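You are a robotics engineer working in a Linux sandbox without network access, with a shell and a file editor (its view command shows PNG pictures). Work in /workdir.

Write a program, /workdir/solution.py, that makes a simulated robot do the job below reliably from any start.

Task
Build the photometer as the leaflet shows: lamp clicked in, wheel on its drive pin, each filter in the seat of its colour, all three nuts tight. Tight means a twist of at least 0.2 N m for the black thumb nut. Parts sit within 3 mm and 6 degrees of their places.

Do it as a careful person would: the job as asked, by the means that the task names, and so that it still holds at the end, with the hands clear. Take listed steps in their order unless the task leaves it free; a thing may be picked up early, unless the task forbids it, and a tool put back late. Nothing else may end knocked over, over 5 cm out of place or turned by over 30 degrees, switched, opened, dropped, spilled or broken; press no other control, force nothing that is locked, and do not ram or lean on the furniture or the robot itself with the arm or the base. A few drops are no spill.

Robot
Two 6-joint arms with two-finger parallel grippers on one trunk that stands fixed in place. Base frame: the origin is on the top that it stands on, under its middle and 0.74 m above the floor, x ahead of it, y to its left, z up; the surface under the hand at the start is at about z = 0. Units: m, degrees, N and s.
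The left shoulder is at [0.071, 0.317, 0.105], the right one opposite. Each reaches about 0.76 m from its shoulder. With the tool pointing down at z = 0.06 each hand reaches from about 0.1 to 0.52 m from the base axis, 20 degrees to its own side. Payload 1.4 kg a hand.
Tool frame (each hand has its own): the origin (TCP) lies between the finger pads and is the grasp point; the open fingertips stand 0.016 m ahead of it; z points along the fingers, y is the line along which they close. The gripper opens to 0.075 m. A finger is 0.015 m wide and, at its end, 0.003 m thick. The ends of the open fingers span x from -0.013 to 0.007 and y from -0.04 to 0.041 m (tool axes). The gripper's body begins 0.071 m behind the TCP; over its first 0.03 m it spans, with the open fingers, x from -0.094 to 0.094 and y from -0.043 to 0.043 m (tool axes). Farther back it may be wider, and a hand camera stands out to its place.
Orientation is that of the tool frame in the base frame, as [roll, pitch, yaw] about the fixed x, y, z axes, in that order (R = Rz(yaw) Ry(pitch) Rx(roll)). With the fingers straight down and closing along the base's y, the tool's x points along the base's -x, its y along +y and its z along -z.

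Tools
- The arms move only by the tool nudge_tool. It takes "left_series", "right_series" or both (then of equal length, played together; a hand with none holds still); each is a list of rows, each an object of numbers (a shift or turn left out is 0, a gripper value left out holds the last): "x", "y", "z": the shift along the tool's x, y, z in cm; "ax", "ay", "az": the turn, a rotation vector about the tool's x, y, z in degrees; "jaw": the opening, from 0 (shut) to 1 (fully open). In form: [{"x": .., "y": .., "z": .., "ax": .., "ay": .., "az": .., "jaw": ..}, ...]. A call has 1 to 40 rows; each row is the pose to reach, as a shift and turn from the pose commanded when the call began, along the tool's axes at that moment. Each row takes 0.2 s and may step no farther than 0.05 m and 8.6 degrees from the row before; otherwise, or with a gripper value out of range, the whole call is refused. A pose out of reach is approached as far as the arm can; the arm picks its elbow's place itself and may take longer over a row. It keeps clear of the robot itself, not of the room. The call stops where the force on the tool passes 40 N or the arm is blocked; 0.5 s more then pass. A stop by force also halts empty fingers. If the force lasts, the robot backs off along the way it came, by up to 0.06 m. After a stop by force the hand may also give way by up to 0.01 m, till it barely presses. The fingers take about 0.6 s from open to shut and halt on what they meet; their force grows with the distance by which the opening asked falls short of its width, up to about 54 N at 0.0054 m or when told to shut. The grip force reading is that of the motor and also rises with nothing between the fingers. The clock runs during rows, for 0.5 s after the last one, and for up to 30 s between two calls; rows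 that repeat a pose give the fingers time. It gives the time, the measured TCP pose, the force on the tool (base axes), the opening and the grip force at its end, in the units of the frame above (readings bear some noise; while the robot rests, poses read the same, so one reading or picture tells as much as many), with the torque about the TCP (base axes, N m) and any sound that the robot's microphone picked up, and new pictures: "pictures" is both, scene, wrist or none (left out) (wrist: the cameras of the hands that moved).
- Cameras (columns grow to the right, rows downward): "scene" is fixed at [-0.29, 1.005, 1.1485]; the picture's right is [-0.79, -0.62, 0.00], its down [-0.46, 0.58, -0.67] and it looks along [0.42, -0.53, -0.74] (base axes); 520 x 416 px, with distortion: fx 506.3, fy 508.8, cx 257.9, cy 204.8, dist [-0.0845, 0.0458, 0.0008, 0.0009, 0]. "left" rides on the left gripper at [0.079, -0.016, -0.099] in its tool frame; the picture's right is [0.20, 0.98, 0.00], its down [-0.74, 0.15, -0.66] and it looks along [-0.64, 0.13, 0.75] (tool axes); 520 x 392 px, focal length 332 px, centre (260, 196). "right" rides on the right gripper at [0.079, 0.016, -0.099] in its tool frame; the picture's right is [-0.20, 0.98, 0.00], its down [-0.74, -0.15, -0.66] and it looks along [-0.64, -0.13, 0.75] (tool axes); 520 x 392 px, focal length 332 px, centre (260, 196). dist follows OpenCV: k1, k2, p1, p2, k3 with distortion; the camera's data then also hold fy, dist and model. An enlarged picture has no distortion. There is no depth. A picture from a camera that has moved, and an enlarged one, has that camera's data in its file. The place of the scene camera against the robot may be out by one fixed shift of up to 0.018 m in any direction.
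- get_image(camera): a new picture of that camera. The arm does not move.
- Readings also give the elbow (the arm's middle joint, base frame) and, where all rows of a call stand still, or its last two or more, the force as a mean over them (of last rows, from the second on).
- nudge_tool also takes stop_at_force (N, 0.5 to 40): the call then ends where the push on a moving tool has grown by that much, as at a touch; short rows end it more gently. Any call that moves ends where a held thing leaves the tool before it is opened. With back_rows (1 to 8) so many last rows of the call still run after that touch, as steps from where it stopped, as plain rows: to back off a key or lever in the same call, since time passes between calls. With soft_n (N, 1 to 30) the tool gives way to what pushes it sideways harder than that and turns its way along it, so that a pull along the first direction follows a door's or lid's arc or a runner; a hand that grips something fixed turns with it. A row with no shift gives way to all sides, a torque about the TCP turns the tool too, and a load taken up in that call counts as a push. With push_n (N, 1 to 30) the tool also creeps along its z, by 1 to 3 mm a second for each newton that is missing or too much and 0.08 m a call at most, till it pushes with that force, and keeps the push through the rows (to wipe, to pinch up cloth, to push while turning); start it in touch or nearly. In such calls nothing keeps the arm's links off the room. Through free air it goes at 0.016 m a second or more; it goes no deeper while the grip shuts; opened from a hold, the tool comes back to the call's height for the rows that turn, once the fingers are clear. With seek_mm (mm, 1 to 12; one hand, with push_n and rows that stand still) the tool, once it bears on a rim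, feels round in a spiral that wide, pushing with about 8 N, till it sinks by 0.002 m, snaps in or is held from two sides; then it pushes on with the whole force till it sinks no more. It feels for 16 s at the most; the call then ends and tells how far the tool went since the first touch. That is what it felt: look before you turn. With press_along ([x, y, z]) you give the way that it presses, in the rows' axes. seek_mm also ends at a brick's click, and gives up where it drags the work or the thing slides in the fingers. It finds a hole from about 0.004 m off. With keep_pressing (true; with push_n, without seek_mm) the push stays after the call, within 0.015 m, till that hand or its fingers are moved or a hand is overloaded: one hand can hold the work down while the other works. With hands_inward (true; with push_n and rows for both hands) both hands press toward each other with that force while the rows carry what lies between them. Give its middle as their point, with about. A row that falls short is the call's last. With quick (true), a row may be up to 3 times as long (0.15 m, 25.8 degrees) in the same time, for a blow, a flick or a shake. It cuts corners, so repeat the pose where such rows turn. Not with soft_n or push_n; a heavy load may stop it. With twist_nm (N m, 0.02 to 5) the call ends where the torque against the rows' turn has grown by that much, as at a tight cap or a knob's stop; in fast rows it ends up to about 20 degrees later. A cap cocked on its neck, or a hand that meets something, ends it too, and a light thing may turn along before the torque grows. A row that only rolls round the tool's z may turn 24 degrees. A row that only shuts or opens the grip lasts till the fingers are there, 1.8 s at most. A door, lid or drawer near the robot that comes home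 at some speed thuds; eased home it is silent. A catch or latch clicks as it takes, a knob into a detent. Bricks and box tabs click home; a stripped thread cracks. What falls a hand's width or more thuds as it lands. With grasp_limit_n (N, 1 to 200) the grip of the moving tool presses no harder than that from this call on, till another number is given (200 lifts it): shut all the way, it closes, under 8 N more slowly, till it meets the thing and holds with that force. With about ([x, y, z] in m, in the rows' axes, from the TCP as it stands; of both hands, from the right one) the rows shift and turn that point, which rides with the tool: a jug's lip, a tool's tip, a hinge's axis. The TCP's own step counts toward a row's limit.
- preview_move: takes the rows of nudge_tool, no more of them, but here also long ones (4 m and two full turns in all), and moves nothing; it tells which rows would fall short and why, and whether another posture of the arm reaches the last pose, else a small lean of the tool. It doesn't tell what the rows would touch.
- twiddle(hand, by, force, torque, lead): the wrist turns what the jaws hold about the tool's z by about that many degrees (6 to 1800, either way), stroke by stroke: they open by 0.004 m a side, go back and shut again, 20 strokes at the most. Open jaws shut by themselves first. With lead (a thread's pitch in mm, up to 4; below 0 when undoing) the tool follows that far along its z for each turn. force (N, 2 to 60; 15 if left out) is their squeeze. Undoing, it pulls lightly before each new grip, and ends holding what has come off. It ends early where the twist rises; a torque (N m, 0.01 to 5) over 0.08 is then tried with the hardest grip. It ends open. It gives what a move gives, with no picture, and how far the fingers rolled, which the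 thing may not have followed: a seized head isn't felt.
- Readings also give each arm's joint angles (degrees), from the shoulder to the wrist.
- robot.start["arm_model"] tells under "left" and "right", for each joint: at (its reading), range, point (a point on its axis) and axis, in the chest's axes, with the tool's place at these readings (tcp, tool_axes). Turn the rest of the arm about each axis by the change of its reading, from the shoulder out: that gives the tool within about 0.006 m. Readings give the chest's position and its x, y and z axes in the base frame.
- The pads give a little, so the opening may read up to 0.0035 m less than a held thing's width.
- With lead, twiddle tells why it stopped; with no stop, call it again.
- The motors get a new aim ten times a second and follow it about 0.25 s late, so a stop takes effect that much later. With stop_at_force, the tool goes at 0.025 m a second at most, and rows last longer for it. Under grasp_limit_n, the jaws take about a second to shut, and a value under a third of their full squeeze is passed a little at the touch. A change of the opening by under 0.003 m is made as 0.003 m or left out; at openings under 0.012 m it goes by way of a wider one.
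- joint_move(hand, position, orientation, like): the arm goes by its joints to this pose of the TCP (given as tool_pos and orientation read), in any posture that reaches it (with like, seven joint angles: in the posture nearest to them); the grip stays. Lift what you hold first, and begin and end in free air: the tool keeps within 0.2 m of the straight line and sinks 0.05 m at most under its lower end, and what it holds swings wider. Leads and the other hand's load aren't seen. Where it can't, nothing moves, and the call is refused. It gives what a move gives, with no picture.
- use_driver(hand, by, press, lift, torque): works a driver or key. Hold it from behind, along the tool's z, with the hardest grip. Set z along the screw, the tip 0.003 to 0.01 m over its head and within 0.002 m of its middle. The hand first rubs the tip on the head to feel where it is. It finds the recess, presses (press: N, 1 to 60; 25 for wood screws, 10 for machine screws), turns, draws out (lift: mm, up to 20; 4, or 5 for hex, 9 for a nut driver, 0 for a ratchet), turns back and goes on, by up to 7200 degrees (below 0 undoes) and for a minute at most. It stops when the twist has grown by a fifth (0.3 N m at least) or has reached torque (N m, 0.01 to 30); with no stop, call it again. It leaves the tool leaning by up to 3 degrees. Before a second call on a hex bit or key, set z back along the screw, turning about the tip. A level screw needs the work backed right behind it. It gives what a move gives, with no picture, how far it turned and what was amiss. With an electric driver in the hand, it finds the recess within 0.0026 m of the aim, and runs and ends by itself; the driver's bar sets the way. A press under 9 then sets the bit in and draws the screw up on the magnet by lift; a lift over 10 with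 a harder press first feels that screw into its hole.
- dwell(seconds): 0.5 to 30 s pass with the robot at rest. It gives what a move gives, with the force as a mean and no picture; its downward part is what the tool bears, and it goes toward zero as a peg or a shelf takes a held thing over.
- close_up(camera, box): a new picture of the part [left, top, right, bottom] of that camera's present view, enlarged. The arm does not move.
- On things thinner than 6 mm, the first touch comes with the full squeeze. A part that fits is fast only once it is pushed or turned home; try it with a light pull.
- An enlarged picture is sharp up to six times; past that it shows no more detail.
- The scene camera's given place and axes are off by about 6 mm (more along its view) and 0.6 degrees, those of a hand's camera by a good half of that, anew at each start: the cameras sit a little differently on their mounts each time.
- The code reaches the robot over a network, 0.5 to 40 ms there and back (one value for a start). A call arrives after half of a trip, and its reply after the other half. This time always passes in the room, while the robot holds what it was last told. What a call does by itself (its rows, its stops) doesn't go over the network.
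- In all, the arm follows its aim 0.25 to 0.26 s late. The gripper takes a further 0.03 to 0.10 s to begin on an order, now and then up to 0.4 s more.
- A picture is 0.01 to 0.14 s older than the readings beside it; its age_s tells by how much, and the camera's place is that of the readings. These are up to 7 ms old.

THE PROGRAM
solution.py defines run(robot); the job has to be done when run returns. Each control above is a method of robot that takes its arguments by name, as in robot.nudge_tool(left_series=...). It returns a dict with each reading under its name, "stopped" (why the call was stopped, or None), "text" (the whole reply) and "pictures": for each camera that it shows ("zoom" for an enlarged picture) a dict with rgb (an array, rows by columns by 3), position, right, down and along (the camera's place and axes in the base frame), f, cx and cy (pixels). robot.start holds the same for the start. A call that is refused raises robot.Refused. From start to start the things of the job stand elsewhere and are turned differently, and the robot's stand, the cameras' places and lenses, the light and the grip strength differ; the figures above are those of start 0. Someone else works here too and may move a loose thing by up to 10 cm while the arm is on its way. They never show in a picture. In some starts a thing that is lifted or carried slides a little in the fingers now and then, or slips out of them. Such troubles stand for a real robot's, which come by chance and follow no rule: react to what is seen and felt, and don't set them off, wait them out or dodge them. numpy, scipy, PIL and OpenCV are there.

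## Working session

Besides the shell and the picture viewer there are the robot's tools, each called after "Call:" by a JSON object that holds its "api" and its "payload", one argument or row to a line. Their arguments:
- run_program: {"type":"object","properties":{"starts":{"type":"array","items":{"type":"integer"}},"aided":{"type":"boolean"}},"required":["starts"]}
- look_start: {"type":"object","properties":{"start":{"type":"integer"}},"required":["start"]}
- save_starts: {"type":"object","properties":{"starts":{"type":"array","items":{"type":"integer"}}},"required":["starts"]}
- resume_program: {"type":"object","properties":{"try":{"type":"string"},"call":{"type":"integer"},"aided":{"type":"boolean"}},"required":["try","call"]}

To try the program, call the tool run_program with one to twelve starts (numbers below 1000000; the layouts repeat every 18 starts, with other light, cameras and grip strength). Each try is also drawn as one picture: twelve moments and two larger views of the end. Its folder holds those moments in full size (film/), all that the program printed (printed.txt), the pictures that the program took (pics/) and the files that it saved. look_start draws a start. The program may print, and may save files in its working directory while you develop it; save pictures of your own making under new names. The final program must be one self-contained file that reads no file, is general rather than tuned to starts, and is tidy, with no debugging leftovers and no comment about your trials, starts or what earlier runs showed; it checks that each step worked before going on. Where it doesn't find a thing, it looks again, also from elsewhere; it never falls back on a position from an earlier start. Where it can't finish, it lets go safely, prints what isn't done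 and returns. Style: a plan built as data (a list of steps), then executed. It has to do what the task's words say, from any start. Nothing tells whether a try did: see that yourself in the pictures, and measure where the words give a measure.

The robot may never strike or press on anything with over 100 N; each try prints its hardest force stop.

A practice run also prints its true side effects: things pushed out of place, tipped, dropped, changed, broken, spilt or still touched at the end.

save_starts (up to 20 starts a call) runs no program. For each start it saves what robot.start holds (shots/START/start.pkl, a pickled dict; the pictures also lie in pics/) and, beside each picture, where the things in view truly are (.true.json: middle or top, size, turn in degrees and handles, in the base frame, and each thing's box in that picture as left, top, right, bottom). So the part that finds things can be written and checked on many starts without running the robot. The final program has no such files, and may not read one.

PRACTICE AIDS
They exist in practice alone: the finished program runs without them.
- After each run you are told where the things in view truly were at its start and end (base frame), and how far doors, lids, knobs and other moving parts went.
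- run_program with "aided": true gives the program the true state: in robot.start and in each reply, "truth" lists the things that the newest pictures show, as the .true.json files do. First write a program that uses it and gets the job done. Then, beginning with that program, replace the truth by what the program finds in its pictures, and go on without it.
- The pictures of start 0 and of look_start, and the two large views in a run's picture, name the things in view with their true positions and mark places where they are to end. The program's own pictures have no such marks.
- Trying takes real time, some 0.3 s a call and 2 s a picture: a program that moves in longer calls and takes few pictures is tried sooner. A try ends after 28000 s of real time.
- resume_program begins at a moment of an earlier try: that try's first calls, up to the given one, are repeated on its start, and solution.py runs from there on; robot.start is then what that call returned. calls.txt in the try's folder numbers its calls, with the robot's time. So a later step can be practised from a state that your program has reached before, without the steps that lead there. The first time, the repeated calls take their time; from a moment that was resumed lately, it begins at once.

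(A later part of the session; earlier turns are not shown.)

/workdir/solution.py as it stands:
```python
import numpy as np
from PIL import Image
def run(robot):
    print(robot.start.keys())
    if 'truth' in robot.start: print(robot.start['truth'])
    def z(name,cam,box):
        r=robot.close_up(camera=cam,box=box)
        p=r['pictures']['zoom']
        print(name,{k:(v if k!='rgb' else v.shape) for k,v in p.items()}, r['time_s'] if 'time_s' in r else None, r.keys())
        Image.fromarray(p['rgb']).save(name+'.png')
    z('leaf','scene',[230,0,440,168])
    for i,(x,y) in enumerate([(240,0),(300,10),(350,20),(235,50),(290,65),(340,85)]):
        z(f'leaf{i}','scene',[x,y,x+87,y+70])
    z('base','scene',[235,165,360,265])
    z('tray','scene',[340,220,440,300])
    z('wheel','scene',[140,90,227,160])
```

Call:
{"api": "run_program", "payload": {
  "starts": [7],
  "aided": true
}}

```text
start 7: the program ran to its end; ended at 1 s after 10 calls; force stops 0; side effects: none; picture: runs/003_start7/film.png
truly, at the start (base frame, m): white lamp diffuser middle [0.281, -0.233, 0.011], turned -67.0 degrees; filter wheel middle [0.419, 0.363, 0.01], turned -79.0 degrees; red colour filter middle [0.224, 0.236, 0.012], turned -100.0 degrees; orange colour filter middle [0.181, 0.294, 0.012], turned -100.0 degrees; yellow colour filter middle [0.241, 0.334, 0.012], turned -100.0 degrees; green colour filter middle [0.164, 0.195, 0.012], turned -100.0 degrees; teal colour filter middle [0.19, 0.343, 0.012], turned -100.0 degrees; blue colour filter middle [0.216, 0.186, 0.012], turned -100.0 degrees; purple colour filter middle [0.173, 0.244, 0.012], turned -100.0 degrees; white colour filter middle [0.232, 0.285, 0.012], turned -100.0 degrees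; spacer tube middle [0.3, -0.279, 0.028], turned -67.0 degrees; spacer tube middle [0.32, -0.325, 0.028], turned -67.0 degrees; blue vial bridge middle [0.439, 0.014, 0.012], turned 23.0 degrees; brown standard vial middle [0.404, -0.113, 0.027], turned -6.0 degrees; black sensor hood middle [0.162, 0.438, 0.031], turned 1.0 degrees; brass lamp plug middle [0.213, -0.207, 0.012], turned -67.0 degrees
truly, at the end (base frame, m): white lamp diffuser middle [0.281, -0.233, 0.011], turned -67.0 degrees; filter wheel middle [0.419, 0.363, 0.01], turned -79.0 degrees; red colour filter middle [0.224, 0.236, 0.012], turned -100.0 degrees; orange colour filter middle [0.181, 0.294, 0.012], turned -100.0 degrees; yellow colour filter middle [0.241, 0.334, 0.012], turned -100.0 degrees; green colour filter middle [0.164, 0.195, 0.012], turned -100.0 degrees; teal colour filter middle [0.19, 0.343, 0.012], turned -100.0 degrees; blue colour filter middle [0.216, 0.186, 0.012], turned -100.0 degrees; purple colour filter middle [0.173, 0.244, 0.012], turned -100.0 degrees; white colour filter middle [0.232, 0.285, 0.012], turned -100.0 degrees; spacer tube middle [0.3, -0.279, 0.028], turned -67.0 degrees; spacer tube middle [0.32, -0.325, 0.028], turned -67.0 degrees; blue vial bridge middle [0.439, 0.014, 0.012], turned 23.0 degrees; brown standard vial middle [0.404, -0.113, 0.027], turned -6.0 degrees; black sensor hood middle [0.162, 0.438, 0.031], turned 1.0 degrees; brass lamp plug middle [0.213, -0.207, 0.012], turned -67.0 degrees
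': array([-0.861 , -0.3547, -0.3645]), 'along': array([ 0.3371,  0.1388, -0.9312]), 'f': 2480.0, 'cx': -526.6, 'cy': 1073.4, 'age_s': 0.02, 'rgb': (417, 520, 3)} None dict_keys(['stopped', 'text', '5.69 times; it has an f, cx and cy of its own', 'truth', 'pictures'])
leaf3 {'position': array([-0.0757, -0.048 ,  1.0056]), 'right': array([ 0.3809, -0.9246,  0.    ]), 'down': array([-0.861 , -0.3547, -0.3645]), 'along': array([ 0.3371,  0.1388, -0.9312]), 'f': 2553.5, 'cx': 138.2, 'cy': 913.7, 'age_s': 0.017, 'rgb': (417, 520, 3)} None dict_keys(['stopped', 'text', '5.86 times; it has an f, cx and cy of its own', 'truth', 'pictures'])
leaf4 {'position': array([-0.0757, -0.048 ,  1.0056]), 'right': array([ 0.3809, -0.9246,  0.    ]), 'down': array([-0.861 , -0.3547, -0.3645]), 'along': array([ 0.3371,  0.1388, -0.9312]), 'f': 2541.5, 'cx': -186.0, 'cy': 823.2, 'age_s': 0.014, 'rgb': (417, 520, 3)} None dict_keys(['stopped', 'text', '5.83 times; it has an f, cx and cy of its own', 'truth', 'pictures'])
leaf5 {'position': array([-0.0757, -0.048 ,  1.0056]), 'right': array([ 0.3809, -0.9246,  0.    ]), 'down': array([-0.861 , -0.3547, -0.3645]), 'along': array([ 0.3371,  0.1388, -0.9312]), 'f': 2530.7, 'cx': -478.4, 'cy': 705.3, 'age_s': 0.025, 'rgb': (417, 520, 3)} None dict_keys(['stopped', 'text', '5.81 times; it has an f, cx and cy of its own', 'truth', 'pictures'])
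base {'position': array([-0.0757, -0.048 ,  1.0056]), 'right': array([ 0.3809, -0.9246,  0.    ]), 'down': array([-0.861 , -0.3547, -0.3645]), 'along': array([ 0.3371,  0.1388, -0.9312]), 'f': 1804.0, 'cx': 95.0, 'cy': 166.3, 'age_s': 0.032, 'rgb': (417, 520, 3)} None dict_keys(['stopped', 'text', '4.14 times; it has an f, cx and cy of its own', 'truth', 'pictures'])
tray {'position': array([-0.0757, -0.048 ,  1.0056]), 'right': array([ 0.3809, -0.9246,  0.    ]), 'down': array([-0.861 , -0.3547, -0.3645]), 'along': array([ 0.3371,  0.1388, -0.9312]), 'f': 2207.8, 'cx': -417.0, 'cy': -73.3, 'age_s': 0.039, 'rgb': (417, 520, 3)} None dict_keys(['stopped', 'text', '5.07 times; it has an f, cx and cy of its own', 'truth', 'pictures'])
wheel {'position': array([-0.0757, -0.048 ,  1.0056]), 'right': array([ 0.3809, -0.9246,  0.    ]), 'down': array([-0.861 , -0.3547, -0.3645]), 'along': array([ 0.3371,  0.1388, -0.9312]), 'f': 2559.6, 'cx': 701.5, 'cy': 679.7, 'age_s': 0.033, 'rgb': (417, 520, 3)} None dict_keys(['stopped', 'text', '5.87 times; it has an f, cx and cy of its own', 'truth', 'pictures'])
```

```bash
cd /workdir; ls -R runs/003_start7; cat runs/003_start7/calls.txt; head -c 3000 runs/003_start7/printed.txt; python3 -c "
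from PIL import Image
import glob
d='runs/003_start7/'
import os
f=lambda n: [p for p in glob.glob(d+'**/'+n+'.png',recursive=True)][0]
W=Image.new('RGB',(520*3,417*2))
for i in range(6): W.paste(Image.open(f(f'leaf{i}')),((i%3)*520,(i//3)*417))
W.save('v/a.png')
W=Image.new('RGB',(520*2,417*2))
for i,n in enumerate(['leaf','base','tray','wheel']): W.paste(Image.open(f(n)),((i%2)*520,(i//2)*417))
W.save('v/b.png')
"
```

```text
runs/003_start7:
base.png
calls.txt
film
film.png
leaf.png
leaf0.png
leaf1.png
leaf2.png
leaf3.png
leaf4.png
leaf5.png
pics
printed.txt
solution.py
tray.png
wheel.png

runs/003_start7/film:
00_0s.png
01_0s.png
02_0s.png
03_0s.png
04_0s.png
05_0s.png
06_1s.png
07_1s.png
08_1s.png
09_1s.png
10_1s.png
11_1s.png

runs/003_start7/pics:
000_left.json
000_left.png
000_right.json
000_right.png
000_scene.json
000_scene.png
001_zoom.json
001_zoom.png
002_zoom.json
002_zoom.png
003_zoom.json
003_zoom.png
004_zoom.json
004_zoom.png
005_zoom.json
005_zoom.png
006_zoom.json
006_zoom.png
007_zoom.json
007_zoom.png
008_zoom.json
008_zoom.png
009_zoom.json
009_zoom.png
010_zoom.json
010_zoom.png
1 0.0 s close_up
2 0.1 s close_up
3 0.3 s close_up
4 0.4 s close_up
5 0.5 s close_up
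6 0.7 s close_up
7 0.8 s close_up
8 0.9 s close_up
9 1.1 s close_up
10 1.2 s close_up
dict_keys(['stopped', 'text', 'time_s', 'left_tool_pos', 'left_orientation', 'left_wrist_force', 'left_ft_torque', 'left_opening', 'left_grasp_force', 'left_joint angles', 'left_elbow', 'right_tool_pos', 'right_orientation', 'right_wrist_force', 'right_ft_torque', 'right_opening', 'right_grasp_force', 'right_joint angles', 'right_elbow', 'chest position', 'chest axes', 'truth', 'pictures', 'arm_model'])
[{'name': 'white lamp diffuser', 'centre': [0.281, -0.233, 0.011], 'size': [0.026, 0.026, 0.014], 'yaw': -67.0, 'tilt': 0, 'foot_top_z': [0.004, 0.019]}, {'name': 'filter wheel', 'centre': [0.419, 0.363, 0.01], 'size': [0.132, 0.132, 0.02], 'yaw': -79.0, 'tilt': 0, 'foot_top_z': [0.0, 0.02]}, {'name': 'red colour filter', 'centre': [0.224, 0.236, 0.012], 'size': [0.02, 0.02, 0.016], 'yaw': -100.0, 'tilt': 0, 'foot_top_z': [0.004, 0.02]}, {'name': 'orange colour filter', 'centre': [0.181, 0.294, 0.012], 'size': [0.02, 0.02, 0.016], 'yaw': -100.0, 'tilt': 0, 'foot_top_z': [0.004, 0.02]}, {'name': 'yellow colour filter', 'centre': [0.241, 0.334, 0.012], 'size': [0.02, 0.02, 0.016], 'yaw': -100.0, 'tilt': 0, 'foot_top_z': [0.004, 0.02]}, {'name': 'green colour filter', 'centre': [0.164, 0.195, 0.012], 'size': [0.02, 0.02, 0.016], 'yaw': -100.0, 'tilt': 0, 'foot_top_z': [0.004, 0.02]}, {'name': 'teal colour filter', 'centre': [0.19, 0.343, 0.012], 'size': [0.02, 0.02, 0.016], 'yaw': -100.0, 'tilt': 0, 'foot_top_z': [0.004, 0.02]}, {'name': 'blue colour filter', 'centre': [0.216, 0.186, 0.012], 'size': [0.02, 0.02, 0.016], 'yaw': -100.0, 'tilt': 0, 'foot_top_z': [0.004, 0.02]}, {'name': 'purple colour filter', 'centre': [0.173, 0.244, 0.012], 'size': [0.02, 0.02, 0.016], 'yaw': -100.0, 'tilt':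 0, 'foot_top_z': [0.004, 0.02]}, {'name': 'white colour filter', 'centre': [0.232, 0.285, 0.012], 'size': [0.02, 0.02, 0.016], 'yaw': -100.0, 'tilt': 0, 'foot_top_z': [0.004, 0.02]}, {'name': 'spacer tube', 'centre': [0.3, -0.279, 0.028], 'size': [0.018, 0.017, 0.048], 'yaw': -67.0, 'tilt': 0, 'foot_top_z': [0.004, 0.052]}, {'name': 'spacer tube', 'centre': [0.32, -0.325, 0.028], 'size': [0.018, 0.017, 0.048], 'yaw': -67.0, 'tilt': 0, 'foot_top_z': [0.004, 0.052]}, {'name': 'blue vial bridge', 'centre': [0.439, 0.014, 0.012], 'size': [0.038, 0.16, 0.024], 'yaw': 23.0, 'tilt': 0, 'foot_top_z': [0.0, 0.024]}, {'name': 'brown standard vial', 'centre': [0.404, -0.113, 0.027], 'size': [0.032, 0.032, 0.053], 'yaw': -6.0, 'tilt': 0, 'foot_top_z': [0.0, 0.053]}, {'name': 'black sensor hood', 'centre': [0.162, 0.438, 0.031], 'size': [0.046, 0.046, 0.062], 'yaw': 1.0, 'tilt': 0, 'foot_top_z': [0.0, 0.062]}, {'name': 'brass lamp plug', 'centre': [0.213, -0.207, 0.012], 'size': [0.018, 0.018, 0.016], 'yaw': -67.0, 'tilt': 0, 'foot_top_z': [0.004, 0.02]}]
leaf {'position': array([-0.0757, -0.048 ,  1.0056]), 'right': array([ 0.3809, -0.9246,  0.    ]), 'down': array([-0.861 , -0.3547, -0.3645]), 'along': array([ 0.3371,  0.1388, -0.9312]), 'f': 1051.6, 'cx': 68.6, 'cy': 505.6,
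```

View /workdir/v/a.png

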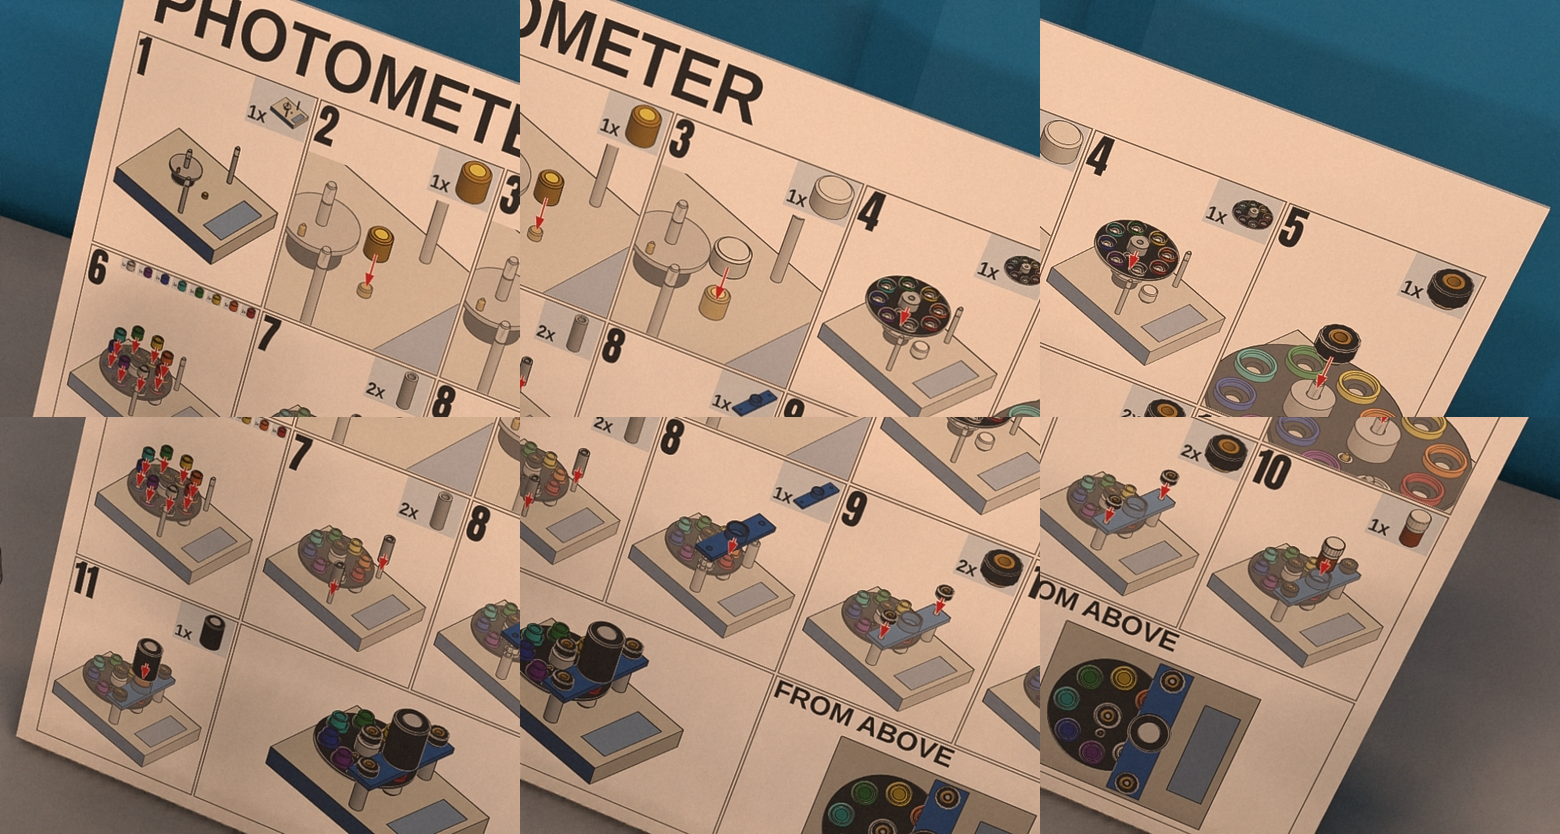

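View /workdir/v/b.png

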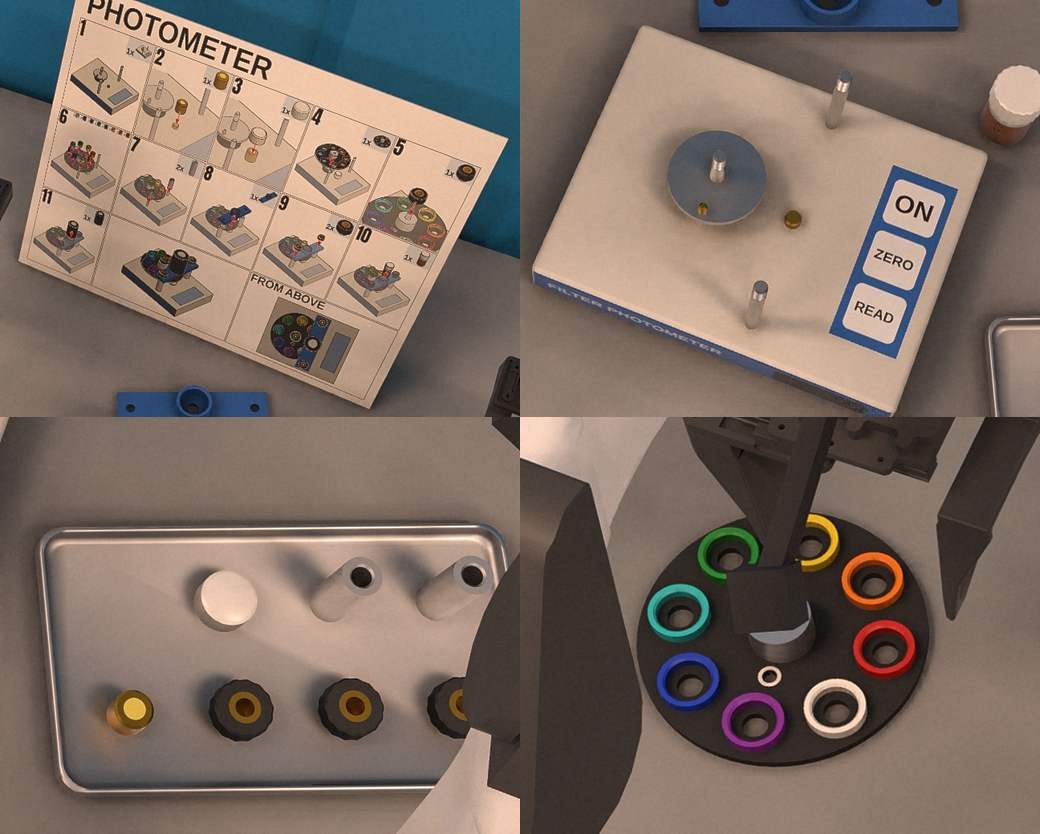

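```bash
cd /workdir; mkdir -p dev; cat > dev/kin0.py <<'E'
import numpy as np, pickle
from scipy.spatial.transform import Rotation as Rot
def rv(v): return Rot.from_rotvec(v).as_matrix()
def rpy(o): return Rot.from_euler('xyz',o,degrees=True).as_matrix()
J=[0,1,3,4,5,6]
class Chain:
    def __init__(s,m,chest=(0,0,.105)):
        s.at=np.radians(m['at'])[J]; s.rng=np.radians(m['range'])[J]
        s.pt=np.array(m['point'])[J]+chest; s.ax=np.array(m['axis'])[J]; s.ax/=np.linalg.norm(s.ax,axis=1)[:,None]
        s.tcp=np.array(m['tcp'])+chest; s.R=Rot.from_matrix(np.array(m['tool_axes']).T).as_matrix()
    def fk(s,q,full=False):
        R=np.eye(3);t=np.zeros(3);P=[];A=[]
        for i in range(6):
            P.append(R@s.pt[i]+t);A.append(R@s.ax[i])
            Ri=rv(s.ax[i]*(q[i]-s.at[i])); t=R@(s.pt[i]-Ri@s.pt[i])+t; R=R@Ri
        p=R@s.tcp+t
        if full: return p,R@s.R,np.array(P),np.array(A)
        return p,R@s.R
    def ik(s,p,R,q):
        q=q.copy()
        for _ in range(60):
            pp,RR,P,A=s.fk(q,True)
            e=np.r_[p-pp,0.2*Rot.from_matrix(R@RR.T).as_rotvec()]
            if np.abs(e).max()<1e-5: break
            Jm=np.vstack([np.cross(A,pp-P).T,0.2*A.T])
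            dq=np.linalg.solve(Jm.T@Jm+1e-5*np.eye(6),Jm.T@e)
            q+=dq*min(1,0.4/np.abs(dq).max())
        return q,np.abs(e).max()
E
python3 -c "
import sys; sys.path.insert(0,'dev')
from kin0 import *
np.set_printoptions(precision=4,suppress=True,linewidth=150)
for s in [1,7]:
  d=pickle.load(open(f'shots/{s}/start.pkl','rb'))
  for h in ['left','right']:
    c=Chain(d['arm_model'][h])
    p,R,P,A=c.fk(np.radians([0,0,90,0,90,0]),True)
    print(s,h,p,R.ravel(),'\n',np.c_[P,A])
c=Chain(d['arm_model']['right'])
print('rows z, cols r from axis; value: J4 or X')
for yaw in [0,90,180]:
  print('yaw',yaw)
  print('     ',' '.join(f'{r:4.2f}' for r in np.arange(.08,.66,.04)))
  for z in [0.01,0.05,0.1,0.13,0.16,0.19,0.22,0.25]:
    row=[]
    for r in np.arange(.08,.66,.04):
        R=rpy([180,0,180+yaw*0.6])
        q,e=c.ik(np.array([.06+r,-.3,z]),R,c.at)
        ok=(q>c.rng[:,0])&(q<c.rng[:,1])
        row.append('   X' if e>1e-3 else f'{np.degrees(q[3]):4.0f}' if ok[[0,1,2,4,5]].all() else '   L')
    print(f'{z:5.2f}',' '.join(row))
"

```

```text
1 left [0.5653 0.3    0.385 ] [-0.0001 -0.0001  1.     -0.0001  1.      0.0001 -1.     -0.0001 -0.0001] 
 [[ 0.06    0.3     0.0641  0.      0.     -1.    ]
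 [ 0.08    0.3     0.105  -0.      1.      0.    ]
 [ 0.08    0.3     0.369  -0.      1.     -0.    ]
 [ 0.325   0.3     0.429  -0.      1.      0.    ]
 [ 0.3989  0.3     0.4686  0.0001  0.      1.    ]
 [ 0.4343  0.3     0.429  -1.     -0.0001  0.0001]]
1 right [ 0.5653 -0.3     0.3851] [ 0.     -0.0001  1.      0.      1.      0.0001 -1.      0.      0.    ] 
 [[ 0.06   -0.3     0.0641  0.      0.      1.    ]
 [ 0.08   -0.3     0.105  -0.      1.      0.    ]
 [ 0.08   -0.3     0.369  -0.      1.     -0.    ]
 [ 0.325  -0.3     0.429  -0.      1.      0.    ]
 [ 0.3989 -0.3     0.4685 -0.     -0.     -1.    ]
 [ 0.4343 -0.3     0.4291  1.      0.0001  0.    ]]
7 left [0.5652 0.3001 0.3851] [ 0.0001 -0.0001  1.      0.0001  1.      0.0001 -1.      0.0001  0.0001] 
 [[ 0.06    0.3     0.0641  0.      0.     -1.    ]
 [ 0.08    0.3     0.105  -0.      1.      0.    ]
 [ 0.08    0.3     0.3691 -0.      1.     -0.    ]
 [ 0.3249  0.3     0.429  -0.      1.      0.    ]
 [ 0.3989  0.3     0.4686 -0.0001 -0.      1.    ]
 [ 0.4342  0.3     0.429  -1.     -0.0001 -0.0001]]
7 right [ 0.5652 -0.3     0.3851] [ 0.0002 -0.      1.     -0.      1.      0.     -1.     -0.      0.0002] 
 [[ 0.06   -0.3     0.0641  0.      0.      1.    ]
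 [ 0.08   -0.3     0.105  -0.0001  1.      0.    ]
 [ 0.08   -0.3     0.3691 -0.0001  1.     -0.    ]
 [ 0.3249 -0.2999  0.429  -0.0001  1.     -0.    ]
 [ 0.3989 -0.3     0.4685  0.0001  0.     -1.    ]
 [ 0.4342 -0.3     0.429   1.      0.      0.0001]]
rows z, cols r from axis; value: J4 or X
yaw 0
      0.08 0.12 0.16 0.20 0.24 0.28 0.32 0.36 0.40 0.44 0.48 0.52 0.56 0.60 0.64
 0.01   57   52   49   48   49   51   54   59   65   74    X    X    X    X    X
 0.05   68   63   60   58   58   60   63   67   73   83    X    X    X    X    X
 0.10   80   75   72   70   70   71   73   78   85    X    X    X    X    X    X
 0.13   86   82   79   77   77   78   80   85   94    X    X    X    X    X    X
 0.16   92   88   85   84   83   85   88   93  111    X    X    X    X    X    X
 0.19   98   95   92   90   90   92   96  103    X    X    X    X    X    X    X
 0.22  104  101   99   98   98  100  105    X    X    X    X    X    X    X    X
 0.25  111  108  106  105  106  109  124    X    X    X    X    X    X    X    X
yaw 90
      0.08 0.12 0.16 0.20 0.24 0.28 0.32 0.36 0.40 0.44 0.48 0.52 0.56 0.60 0.64
 0.01   60   53   50   48   48   50   53   57   62   69   83    X    X    X    X
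 0.05   70   64   61   58   58   59   61   65   70   78    X    X    X    X    X
 0.10   82   76   73   70   70   70   72   76   81   92    X    X    X    X    X
 0.13   88   83   80   77   77   77   79   83   89    X    X    X    X    X    X
 0.16   94   89   86   84   83   84   86   90   99    X    X    X    X    X    X
 0.19  100   96   93   91   90   91   94   99    X    X    X    X    X    X    X
 0.22  106  102   99   98   98   99  102  112    X    X    X    X    X    X    X
 0.25  112  109  106  105  105  108  114    X    X    X    X    X    X    X    X
yaw 180
      0.08 0.12 0.16 0.20 0.24 0.28 0.32 0.36 0.40 0.44 0.48 0.52 0.56 0.60 0.64
 0.01   68   59   53   50   48   48   50   53   57   62   70   83    X    X    X
 0.05   78   70   64   60   58   58   59   61   65   70   78    X    X    X    X
 0.10   88   81   76   73   70   70   70   72   76   82   92    X    X    X    X
 0.13   93   88   83   79   77   77   77   79   83   89    X    X    X    X    X
 0.16   99   94   89   86   84   83   84   86   91   99    X    X    X    X    X
 0.19  104  100   96   93   91   90   91   94   99    X    X    X    X    X    X
 0.22  110  105  102   99   98   98   99  103  113    X    X    X    X    X    X
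 0.25  115  112  108  106  105  105  108  114    X    X    X    X    X    X    X
```

```bash
cd /workdir; cat > dev/common.py <<'E'
import numpy as np, pickle, time, os
from scipy.spatial.transform import Rotation as Rot
from PIL import Image
def rv(v): return Rot.from_rotvec(v).as_matrix()
def rpy(o): return Rot.from_euler('xyz',o,degrees=True).as_matrix()
class Log:
    def __init__(s,robot): s.r=robot; s.log=[('start',{},robot.start)]; s.start=robot.start
    def __getattr__(s,n):
        f=getattr(s.r,n)
        def g(**k):
            t=time.time(); o=f(**k); o=dict(o); o['wall']=time.time()-t; s.log.append((n,k,o)); return o
        return g
    def save(s): pickle.dump(s.log,open('log.pkl','wb'))
E
cat dev/common.py > solution.py; cat >> solution.py <<'E'
def run(robot):
    print(os.getcwd(), os.path.exists('/workdir/dev'), os.cpu_count())
    r=Log(robot)
    try:
        o=r.preview_move(right_series=[dict(x=0)]); print(o['text'])
        o=r.preview_move(right_series=[dict(x=-30)]); print(o['text'])
        o=r.nudge_tool(right_series=[dict(x=0)]*3,pictures='wrist'); print(o['text'],o['wall'])
        o=r.joint_move(hand='right',position=[.33,-.04,.15],orientation=[180,-10,-135]); print(o['text'],o['wall'])
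        o=r.get_image(camera='right'); print(o['text'],o['wall'], o.get('truth'))
        o=r.close_up(camera='right',box=[130,0,390,196]); print(o['text'],o['wall'])
        o=r.get_image(camera='scene')
        def sh(o,tag): print(tag,o['time_s'],o['right_tool_pos'],o['right_orientation'],o['right_joint angles'],o['right_wrist_force'],round(o['wall'],2))
        for ax in 'xyz':
            for d in [.1]*8+[-.1]*16+[.1]*8:
                o=r.nudge_tool(right_series=[{ax:d}]); sh(o,f'{ax}{d}')
        o=r.dwell(seconds=5); sh(o,'dwell')
    finally: r.save()
E
```

```text
(no output)
```

Call:
{"api": "run_program", "payload": {
  "starts": [7],
  "aided": true
}}

```text
start 7: the program crashed; ended at 1 s after 4 calls; force stops 0; side effects: none; picture: runs/004_start7/film.png
truly, at the start (base frame, m): white lamp diffuser middle [0.281, -0.233, 0.011], turned -67.0 degrees; filter wheel middle [0.419, 0.363, 0.01], turned -79.0 degrees; red colour filter middle [0.224, 0.236, 0.012], turned -100.0 degrees; orange colour filter middle [0.181, 0.294, 0.012], turned -100.0 degrees; yellow colour filter middle [0.241, 0.334, 0.012], turned -100.0 degrees; green colour filter middle [0.164, 0.195, 0.012], turned -100.0 degrees; teal colour filter middle [0.19, 0.343, 0.012], turned -100.0 degrees; blue colour filter middle [0.216, 0.186, 0.012], turned -100.0 degrees; purple colour filter middle [0.173, 0.244, 0.012], turned -100.0 degrees; white colour filter middle [0.232, 0.285, 0.012], turned -100.0 degrees; spacer tube middle [0.3, -0.279, 0.028], turned -67.0 degrees; spacer tube middle [0.32, -0.325, 0.028], turned -67.0 degrees; blue vial bridge middle [0.439, 0.014, 0.012], turned 23.0 degrees; brown standard vial middle [0.404, -0.113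, 0.027], turned -6.0 degrees; black sensor hood middle [0.162, 0.438, 0.031], turned 1.0 degrees; brass lamp plug middle [0.213, -0.207, 0.012], turned -67.0 degrees
truly, at the end (base frame, m): white lamp diffuser middle [0.281, -0.233, 0.011], turned -67.0 degrees; filter wheel middle [0.419, 0.363, 0.01], turned -79.0 degrees; red colour filter middle [0.224, 0.236, 0.012], turned -100.0 degrees; orange colour filter middle [0.181, 0.294, 0.012], turned -100.0 degrees; yellow colour filter middle [0.241, 0.334, 0.012], turned -100.0 degrees; green colour filter middle [0.164, 0.195, 0.012], turned -100.0 degrees; teal colour filter middle [0.19, 0.343, 0.012], turned -100.0 degrees; blue colour filter middle [0.216, 0.186, 0.012], turned -100.0 degrees; purple colour filter middle [0.173, 0.244, 0.012], turned -100.0 degrees; white colour filter middle [0.232, 0.285, 0.012], turned -100.0 degrees; spacer tube middle [0.3, -0.279, 0.028], turned -67.0 degrees; spacer tube middle [0.32, -0.325, 0.028], turned -67.0 degrees; blue vial bridge middle [0.439, 0.014, 0.012], turned 23.0 degrees; brown standard vial middle [0.404, -0.113, 0.027], turned -6.0 degrees; black sensor hood middle [0.162, 0.438, 0.031], turned 1.0 degrees; brass lamp plug middle [0.213, -0.207, 0.012], turned -67.0 degrees
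/workdir/runs/004_start7 True 2
every row is in reach
right hand would fall short: row 1 (row 1: joint 4 at its end (1 is at the shoulder); short by 0.258 m and 0.0 degrees; no clear posture reaches the last pose from here)
time_s: 1.2
left_tool_pos: [0.3994, 0.2957, 0.1339]
left_orientation: [-179.4, 0.4, -179.5]
left_wrist_force: [1.1, -0.7, 0.3]
left_mean force: [-0.14, -0.12, 0.07]
left_ft_torque: [-0.01, -0.01, 0.01]
left_opening: 0.075
left_grasp_force: 0.0
left_joint angles: [0.3, 24.9, 0.0, 72.0, 82.6, 89.4, 0.8]
left_elbow: [0.1909, 0.2989, 0.3441]
right_tool_pos: [0.3998, -0.2965, 0.1305]
right_orientation: [179.5, 0.5, 179.7]
right_wrist_force: [-0.4, 0.1, 0.0]
right_mean force: [0.19, 0.25, 0.22]
right_ft_torque: [0.0, -0.01, -0.03]
right_opening: 0.075
right_grasp_force: 0.1
right_joint angles: [0.3, 24.8, 0.0, 72.9, 81.8, 89.6, 0.6]
right_elbow: [0.1909, -0.2989, 0.345]
right joints allow a turn about the tool's z of: [120.0, -120.0]
chest position: [-0.0001, 0.0, 0.1048]
chest axes: [[1.0, 0.0, 0.0], [0.0, 1.0, 0.0], [0.0, 0.0, 1.0]] 1.4426019191741943
Traceback (most recent call last):
  File "solution.py", line 21, in run
    o=r.joint_move(hand='right',position=[.33,-.04,.15],orientation=[180,-10,-135]); print(o['text'],o['wall'])
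  File "solution.py", line 11, in g
    t=time.time(); o=f(**k); o=dict(o); o['wall']=time.time()-t; s.log.append((n,k,o)); return o
                     ~^^^^^
Refused: it found no way there; nothing moved
```

```bash
cd /workdir; cat dev/common.py > solution.py; cat >> solution.py <<'E'
def run(robot):
    r=Log(robot)
    try:
        o=r.joint_move(hand='right',position=[.33,-.04,.15],orientation=[180,15,-135]); print(o['text'],o['wall'])
        o=r.get_image(camera='right'); print(o['text'],o['wall'], o.get('truth'))
        o=r.close_up(camera='right',box=[130,0,390,196]); print(o['text'],o['wall'])
        o=r.get_image(camera='scene')
        def sh(o,tag): print(tag,o['time_s'],o['right_tool_pos'],o['right_orientation'],o['right_joint angles'],o['right_wrist_force'],round(o['wall'],2))
        for ax in 'xyz':
            for d in [.1]*8+[-.1]*16+[.1]*8:
                o=r.nudge_tool(right_series=[{ax:d}]); sh(o,f'{ax}{d}')
        o=r.dwell(seconds=5); sh(o,'dwell')
    finally: r.save()
E
```

```text
(no output)
```

Call:
{"api": "run_program", "payload": {
  "starts": [7],
  "aided": true
}}

```text
start 7: the program ran to its end; ended at 75 s after 101 calls; force stops 0; side effects: none; picture: runs/005_start7/film.png
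truly, at the start (base frame, m): white lamp diffuser middle [0.281, -0.233, 0.011], turned -67.0 degrees; filter wheel middle [0.419, 0.363, 0.01], turned -79.0 degrees; red colour filter middle [0.224, 0.236, 0.012], turned -100.0 degrees; orange colour filter middle [0.181, 0.294, 0.012], turned -100.0 degrees; yellow colour filter middle [0.241, 0.334, 0.012], turned -100.0 degrees; green colour filter middle [0.164, 0.195, 0.012], turned -100.0 degrees; teal colour filter middle [0.19, 0.343, 0.012], turned -100.0 degrees; blue colour filter middle [0.216, 0.186, 0.012], turned -100.0 degrees; purple colour filter middle [0.173, 0.244, 0.012], turned -100.0 degrees; white colour filter middle [0.232, 0.285, 0.012], turned -100.0 degrees; spacer tube middle [0.3, -0.279, 0.028], turned -67.0 degrees; spacer tube middle [0.32, -0.325, 0.028], turned -67.0 degrees; blue vial bridge middle [0.439, 0.014, 0.012], turned 23.0 degrees; brown standard vial middle [0.404, -0.113, 0.027], turned -6.0 degrees; black sensor hood middle [0.162, 0.438, 0.031], turned 1.0 degrees; brass lamp plug middle [0.213, -0.207, 0.012], turned -67.0 degrees
truly, at the end (base frame, m): white lamp diffuser middle [0.281, -0.233, 0.011], turned -67.0 degrees; filter wheel middle [0.419, 0.363, 0.01], turned -79.0 degrees; red colour filter middle [0.224, 0.236, 0.012], turned -100.0 degrees; orange colour filter middle [0.181, 0.294, 0.012], turned -100.0 degrees; yellow colour filter middle [0.241, 0.334, 0.012], turned -100.0 degrees; green colour filter middle [0.164, 0.195, 0.012], turned -100.0 degrees; teal colour filter middle [0.19, 0.343, 0.012], turned -100.0 degrees; blue colour filter middle [0.216, 0.186, 0.012], turned -100.0 degrees; purple colour filter middle [0.173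, 0.244, 0.012], turned -100.0 degrees; white colour filter middle [0.232, 0.285, 0.012], turned -100.0 degrees; blue vial bridge middle [0.439, 0.014, 0.012], turned 23.0 degrees; brown standard vial middle [0.404, -0.113, 0.027], turned -6.0 degrees; black sensor hood middle [0.162, 0.438, 0.031], turned 1.0 degrees; brass lamp plug middle [0.213, -0.207, 0.012], turned -67.0 degrees; photometer base middle [0.285, 0.0, 0.05], turned -90.0 degrees; steel parts tray middle [0.203, 0.265, 0.006], turned -100.0 degrees
4] [-2.8, -3.3, -3.2] 0.6
z-0.1 57.0 [0.3316, -0.0385, 0.1477] [-179.8, 15.3, -134.6] [44.0, 19.1, 0.0, 76.2, 69.4, 89.8, -1.4] [-1.5, -3.2, -2.9] 0.63
z-0.1 57.7 [0.3315, -0.0389, 0.1478] [-179.8, 15.2, -134.6] [44.0, 19.1, 0.0, 76.2, 69.4, 89.8, -1.4] [-1.4, -1.9, -2.7] 1.2
z-0.1 58.4 [0.331, -0.0393, 0.1485] [-179.8, 15.1, -134.6] [44.0, 19.1, 0.0, 76.1, 69.7, 89.8, -1.4] [-1.0, -1.2, -2.7] 0.64
z-0.1 59.1 [0.3315, -0.0395, 0.1496] [-179.8, 15.3, -134.7] [43.9, 19.1, 0.0, 75.9, 69.8, 89.8, -1.4] [-2.6, -2.3, -2.9] 0.64
z-0.1 59.8 [0.331, -0.039, 0.1505] [-179.8, 15.2, -134.6] [44.0, 19.1, 0.0, 75.6, 70.0, 89.8, -1.4] [-2.0, -1.8, -2.6] 0.64
z-0.1 60.6 [0.3308, -0.0394, 0.1514] [-179.8, 15.2, -134.6] [44.0, 19.1, 0.0, 75.5, 70.3, 89.8, -1.4] [-2.2, -1.6, -2.5] 0.6
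z-0.1 61.3 [0.3306, -0.0399, 0.1516] [-179.8, 15.1, -134.7] [43.9, 19.1, 0.0, 75.5, 70.4, 89.8, -1.4] [-0.2, -0.4, -2.2] 0.63
z-0.1 62.0 [0.3303, -0.0406, 0.1523] [-179.8, 15.0, -134.7] [43.9, 19.1, 0.0, 75.3, 70.6, 89.8, -1.4] [-1.0, -0.4, -3.4] 0.6
z-0.1 62.7 [0.331, -0.041, 0.1535] [-179.8, 15.1, -134.7] [43.8, 19.1, 0.0, 75.0, 70.8, 89.8, -1.4] [-0.7, -1.7, -3.4] 0.6
z-0.1 63.4 [0.3302, -0.0404, 0.1547] [-179.8, 15.1, -134.7] [43.9, 19.1, 0.0, 74.7, 71.1, 89.8, -1.4] [0.2, -1.4, -1.9] 1.22
z-0.1 64.1 [0.3303, -0.0407, 0.1548] [-179.8, 15.1, -134.7] [43.9, 19.0, 0.0, 74.8, 71.2, 89.8, -1.4] [2.5, 1.5, -0.3] 0.53
z0.1 64.8 [0.3302, -0.0407, 0.1549] [-179.8, 15.1, -134.7] [43.9, 19.0, 0.0, 74.8, 71.2, 89.8, -1.4] [1.8, 1.1, -1.1] 0.63
z0.1 65.6 [0.3297, -0.0401, 0.1547] [-179.8, 15.0, -134.6] [44.0, 19.1, 0.0, 74.7, 71.2, 89.8, -1.4] [-1.2, -1.1, -2.6] 0.52
z0.1 66.3 [0.3295, -0.0402, 0.1548] [-179.8, 15.0, -134.6] [44.0, 19.1, 0.0, 74.8, 71.1, 89.8, -1.4] [3.2, 1.8, 1.8] 0.54
z0.1 67.0 [0.3291, -0.041, 0.1532] [-179.8, 14.7, -134.6] [44.0, 19.0, 0.0, 75.1, 71.1, 89.8, -1.3] [3.6, 1.8, 2.3] 0.52
z0.1 67.7 [0.3284, -0.0417, 0.1517] [-179.8, 14.5, -134.6] [44.0, 19.0, 0.0, 75.4, 71.1, 89.8, -1.3] [2.8, 2.4, 2.3] 0.6
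z0.1 68.4 [0.3282, -0.042, 0.1514] [-179.8, 14.4, -134.6] [44.0, 19.0, 0.0, 75.5, 71.1, 89.8, -1.3] [3.3, 2.9, 1.9] 0.55
z0.1 69.1 [0.3282, -0.0418, 0.1513] [-179.8, 14.4, -134.6] [44.0, 19.0, 0.0, 75.5, 71.1, 89.8, -1.3] [2.2, 1.9, 1.9] 1.29
z0.1 69.8 [0.3282, -0.0416, 0.1505] [-179.8, 14.4, -134.6] [44.0, 19.0, 0.0, 75.7, 70.8, 89.8, -1.3] [3.2, 1.8, 2.7] 0.56
dwell 75.3 [0.3282, -0.0415, 0.1503] [-179.8, 14.4, -134.6] [44.0, 19.0, 0.0, 75.7, 70.8, 89.8, -1.3] [0.7, 0.6, 1.5] 3.43
```

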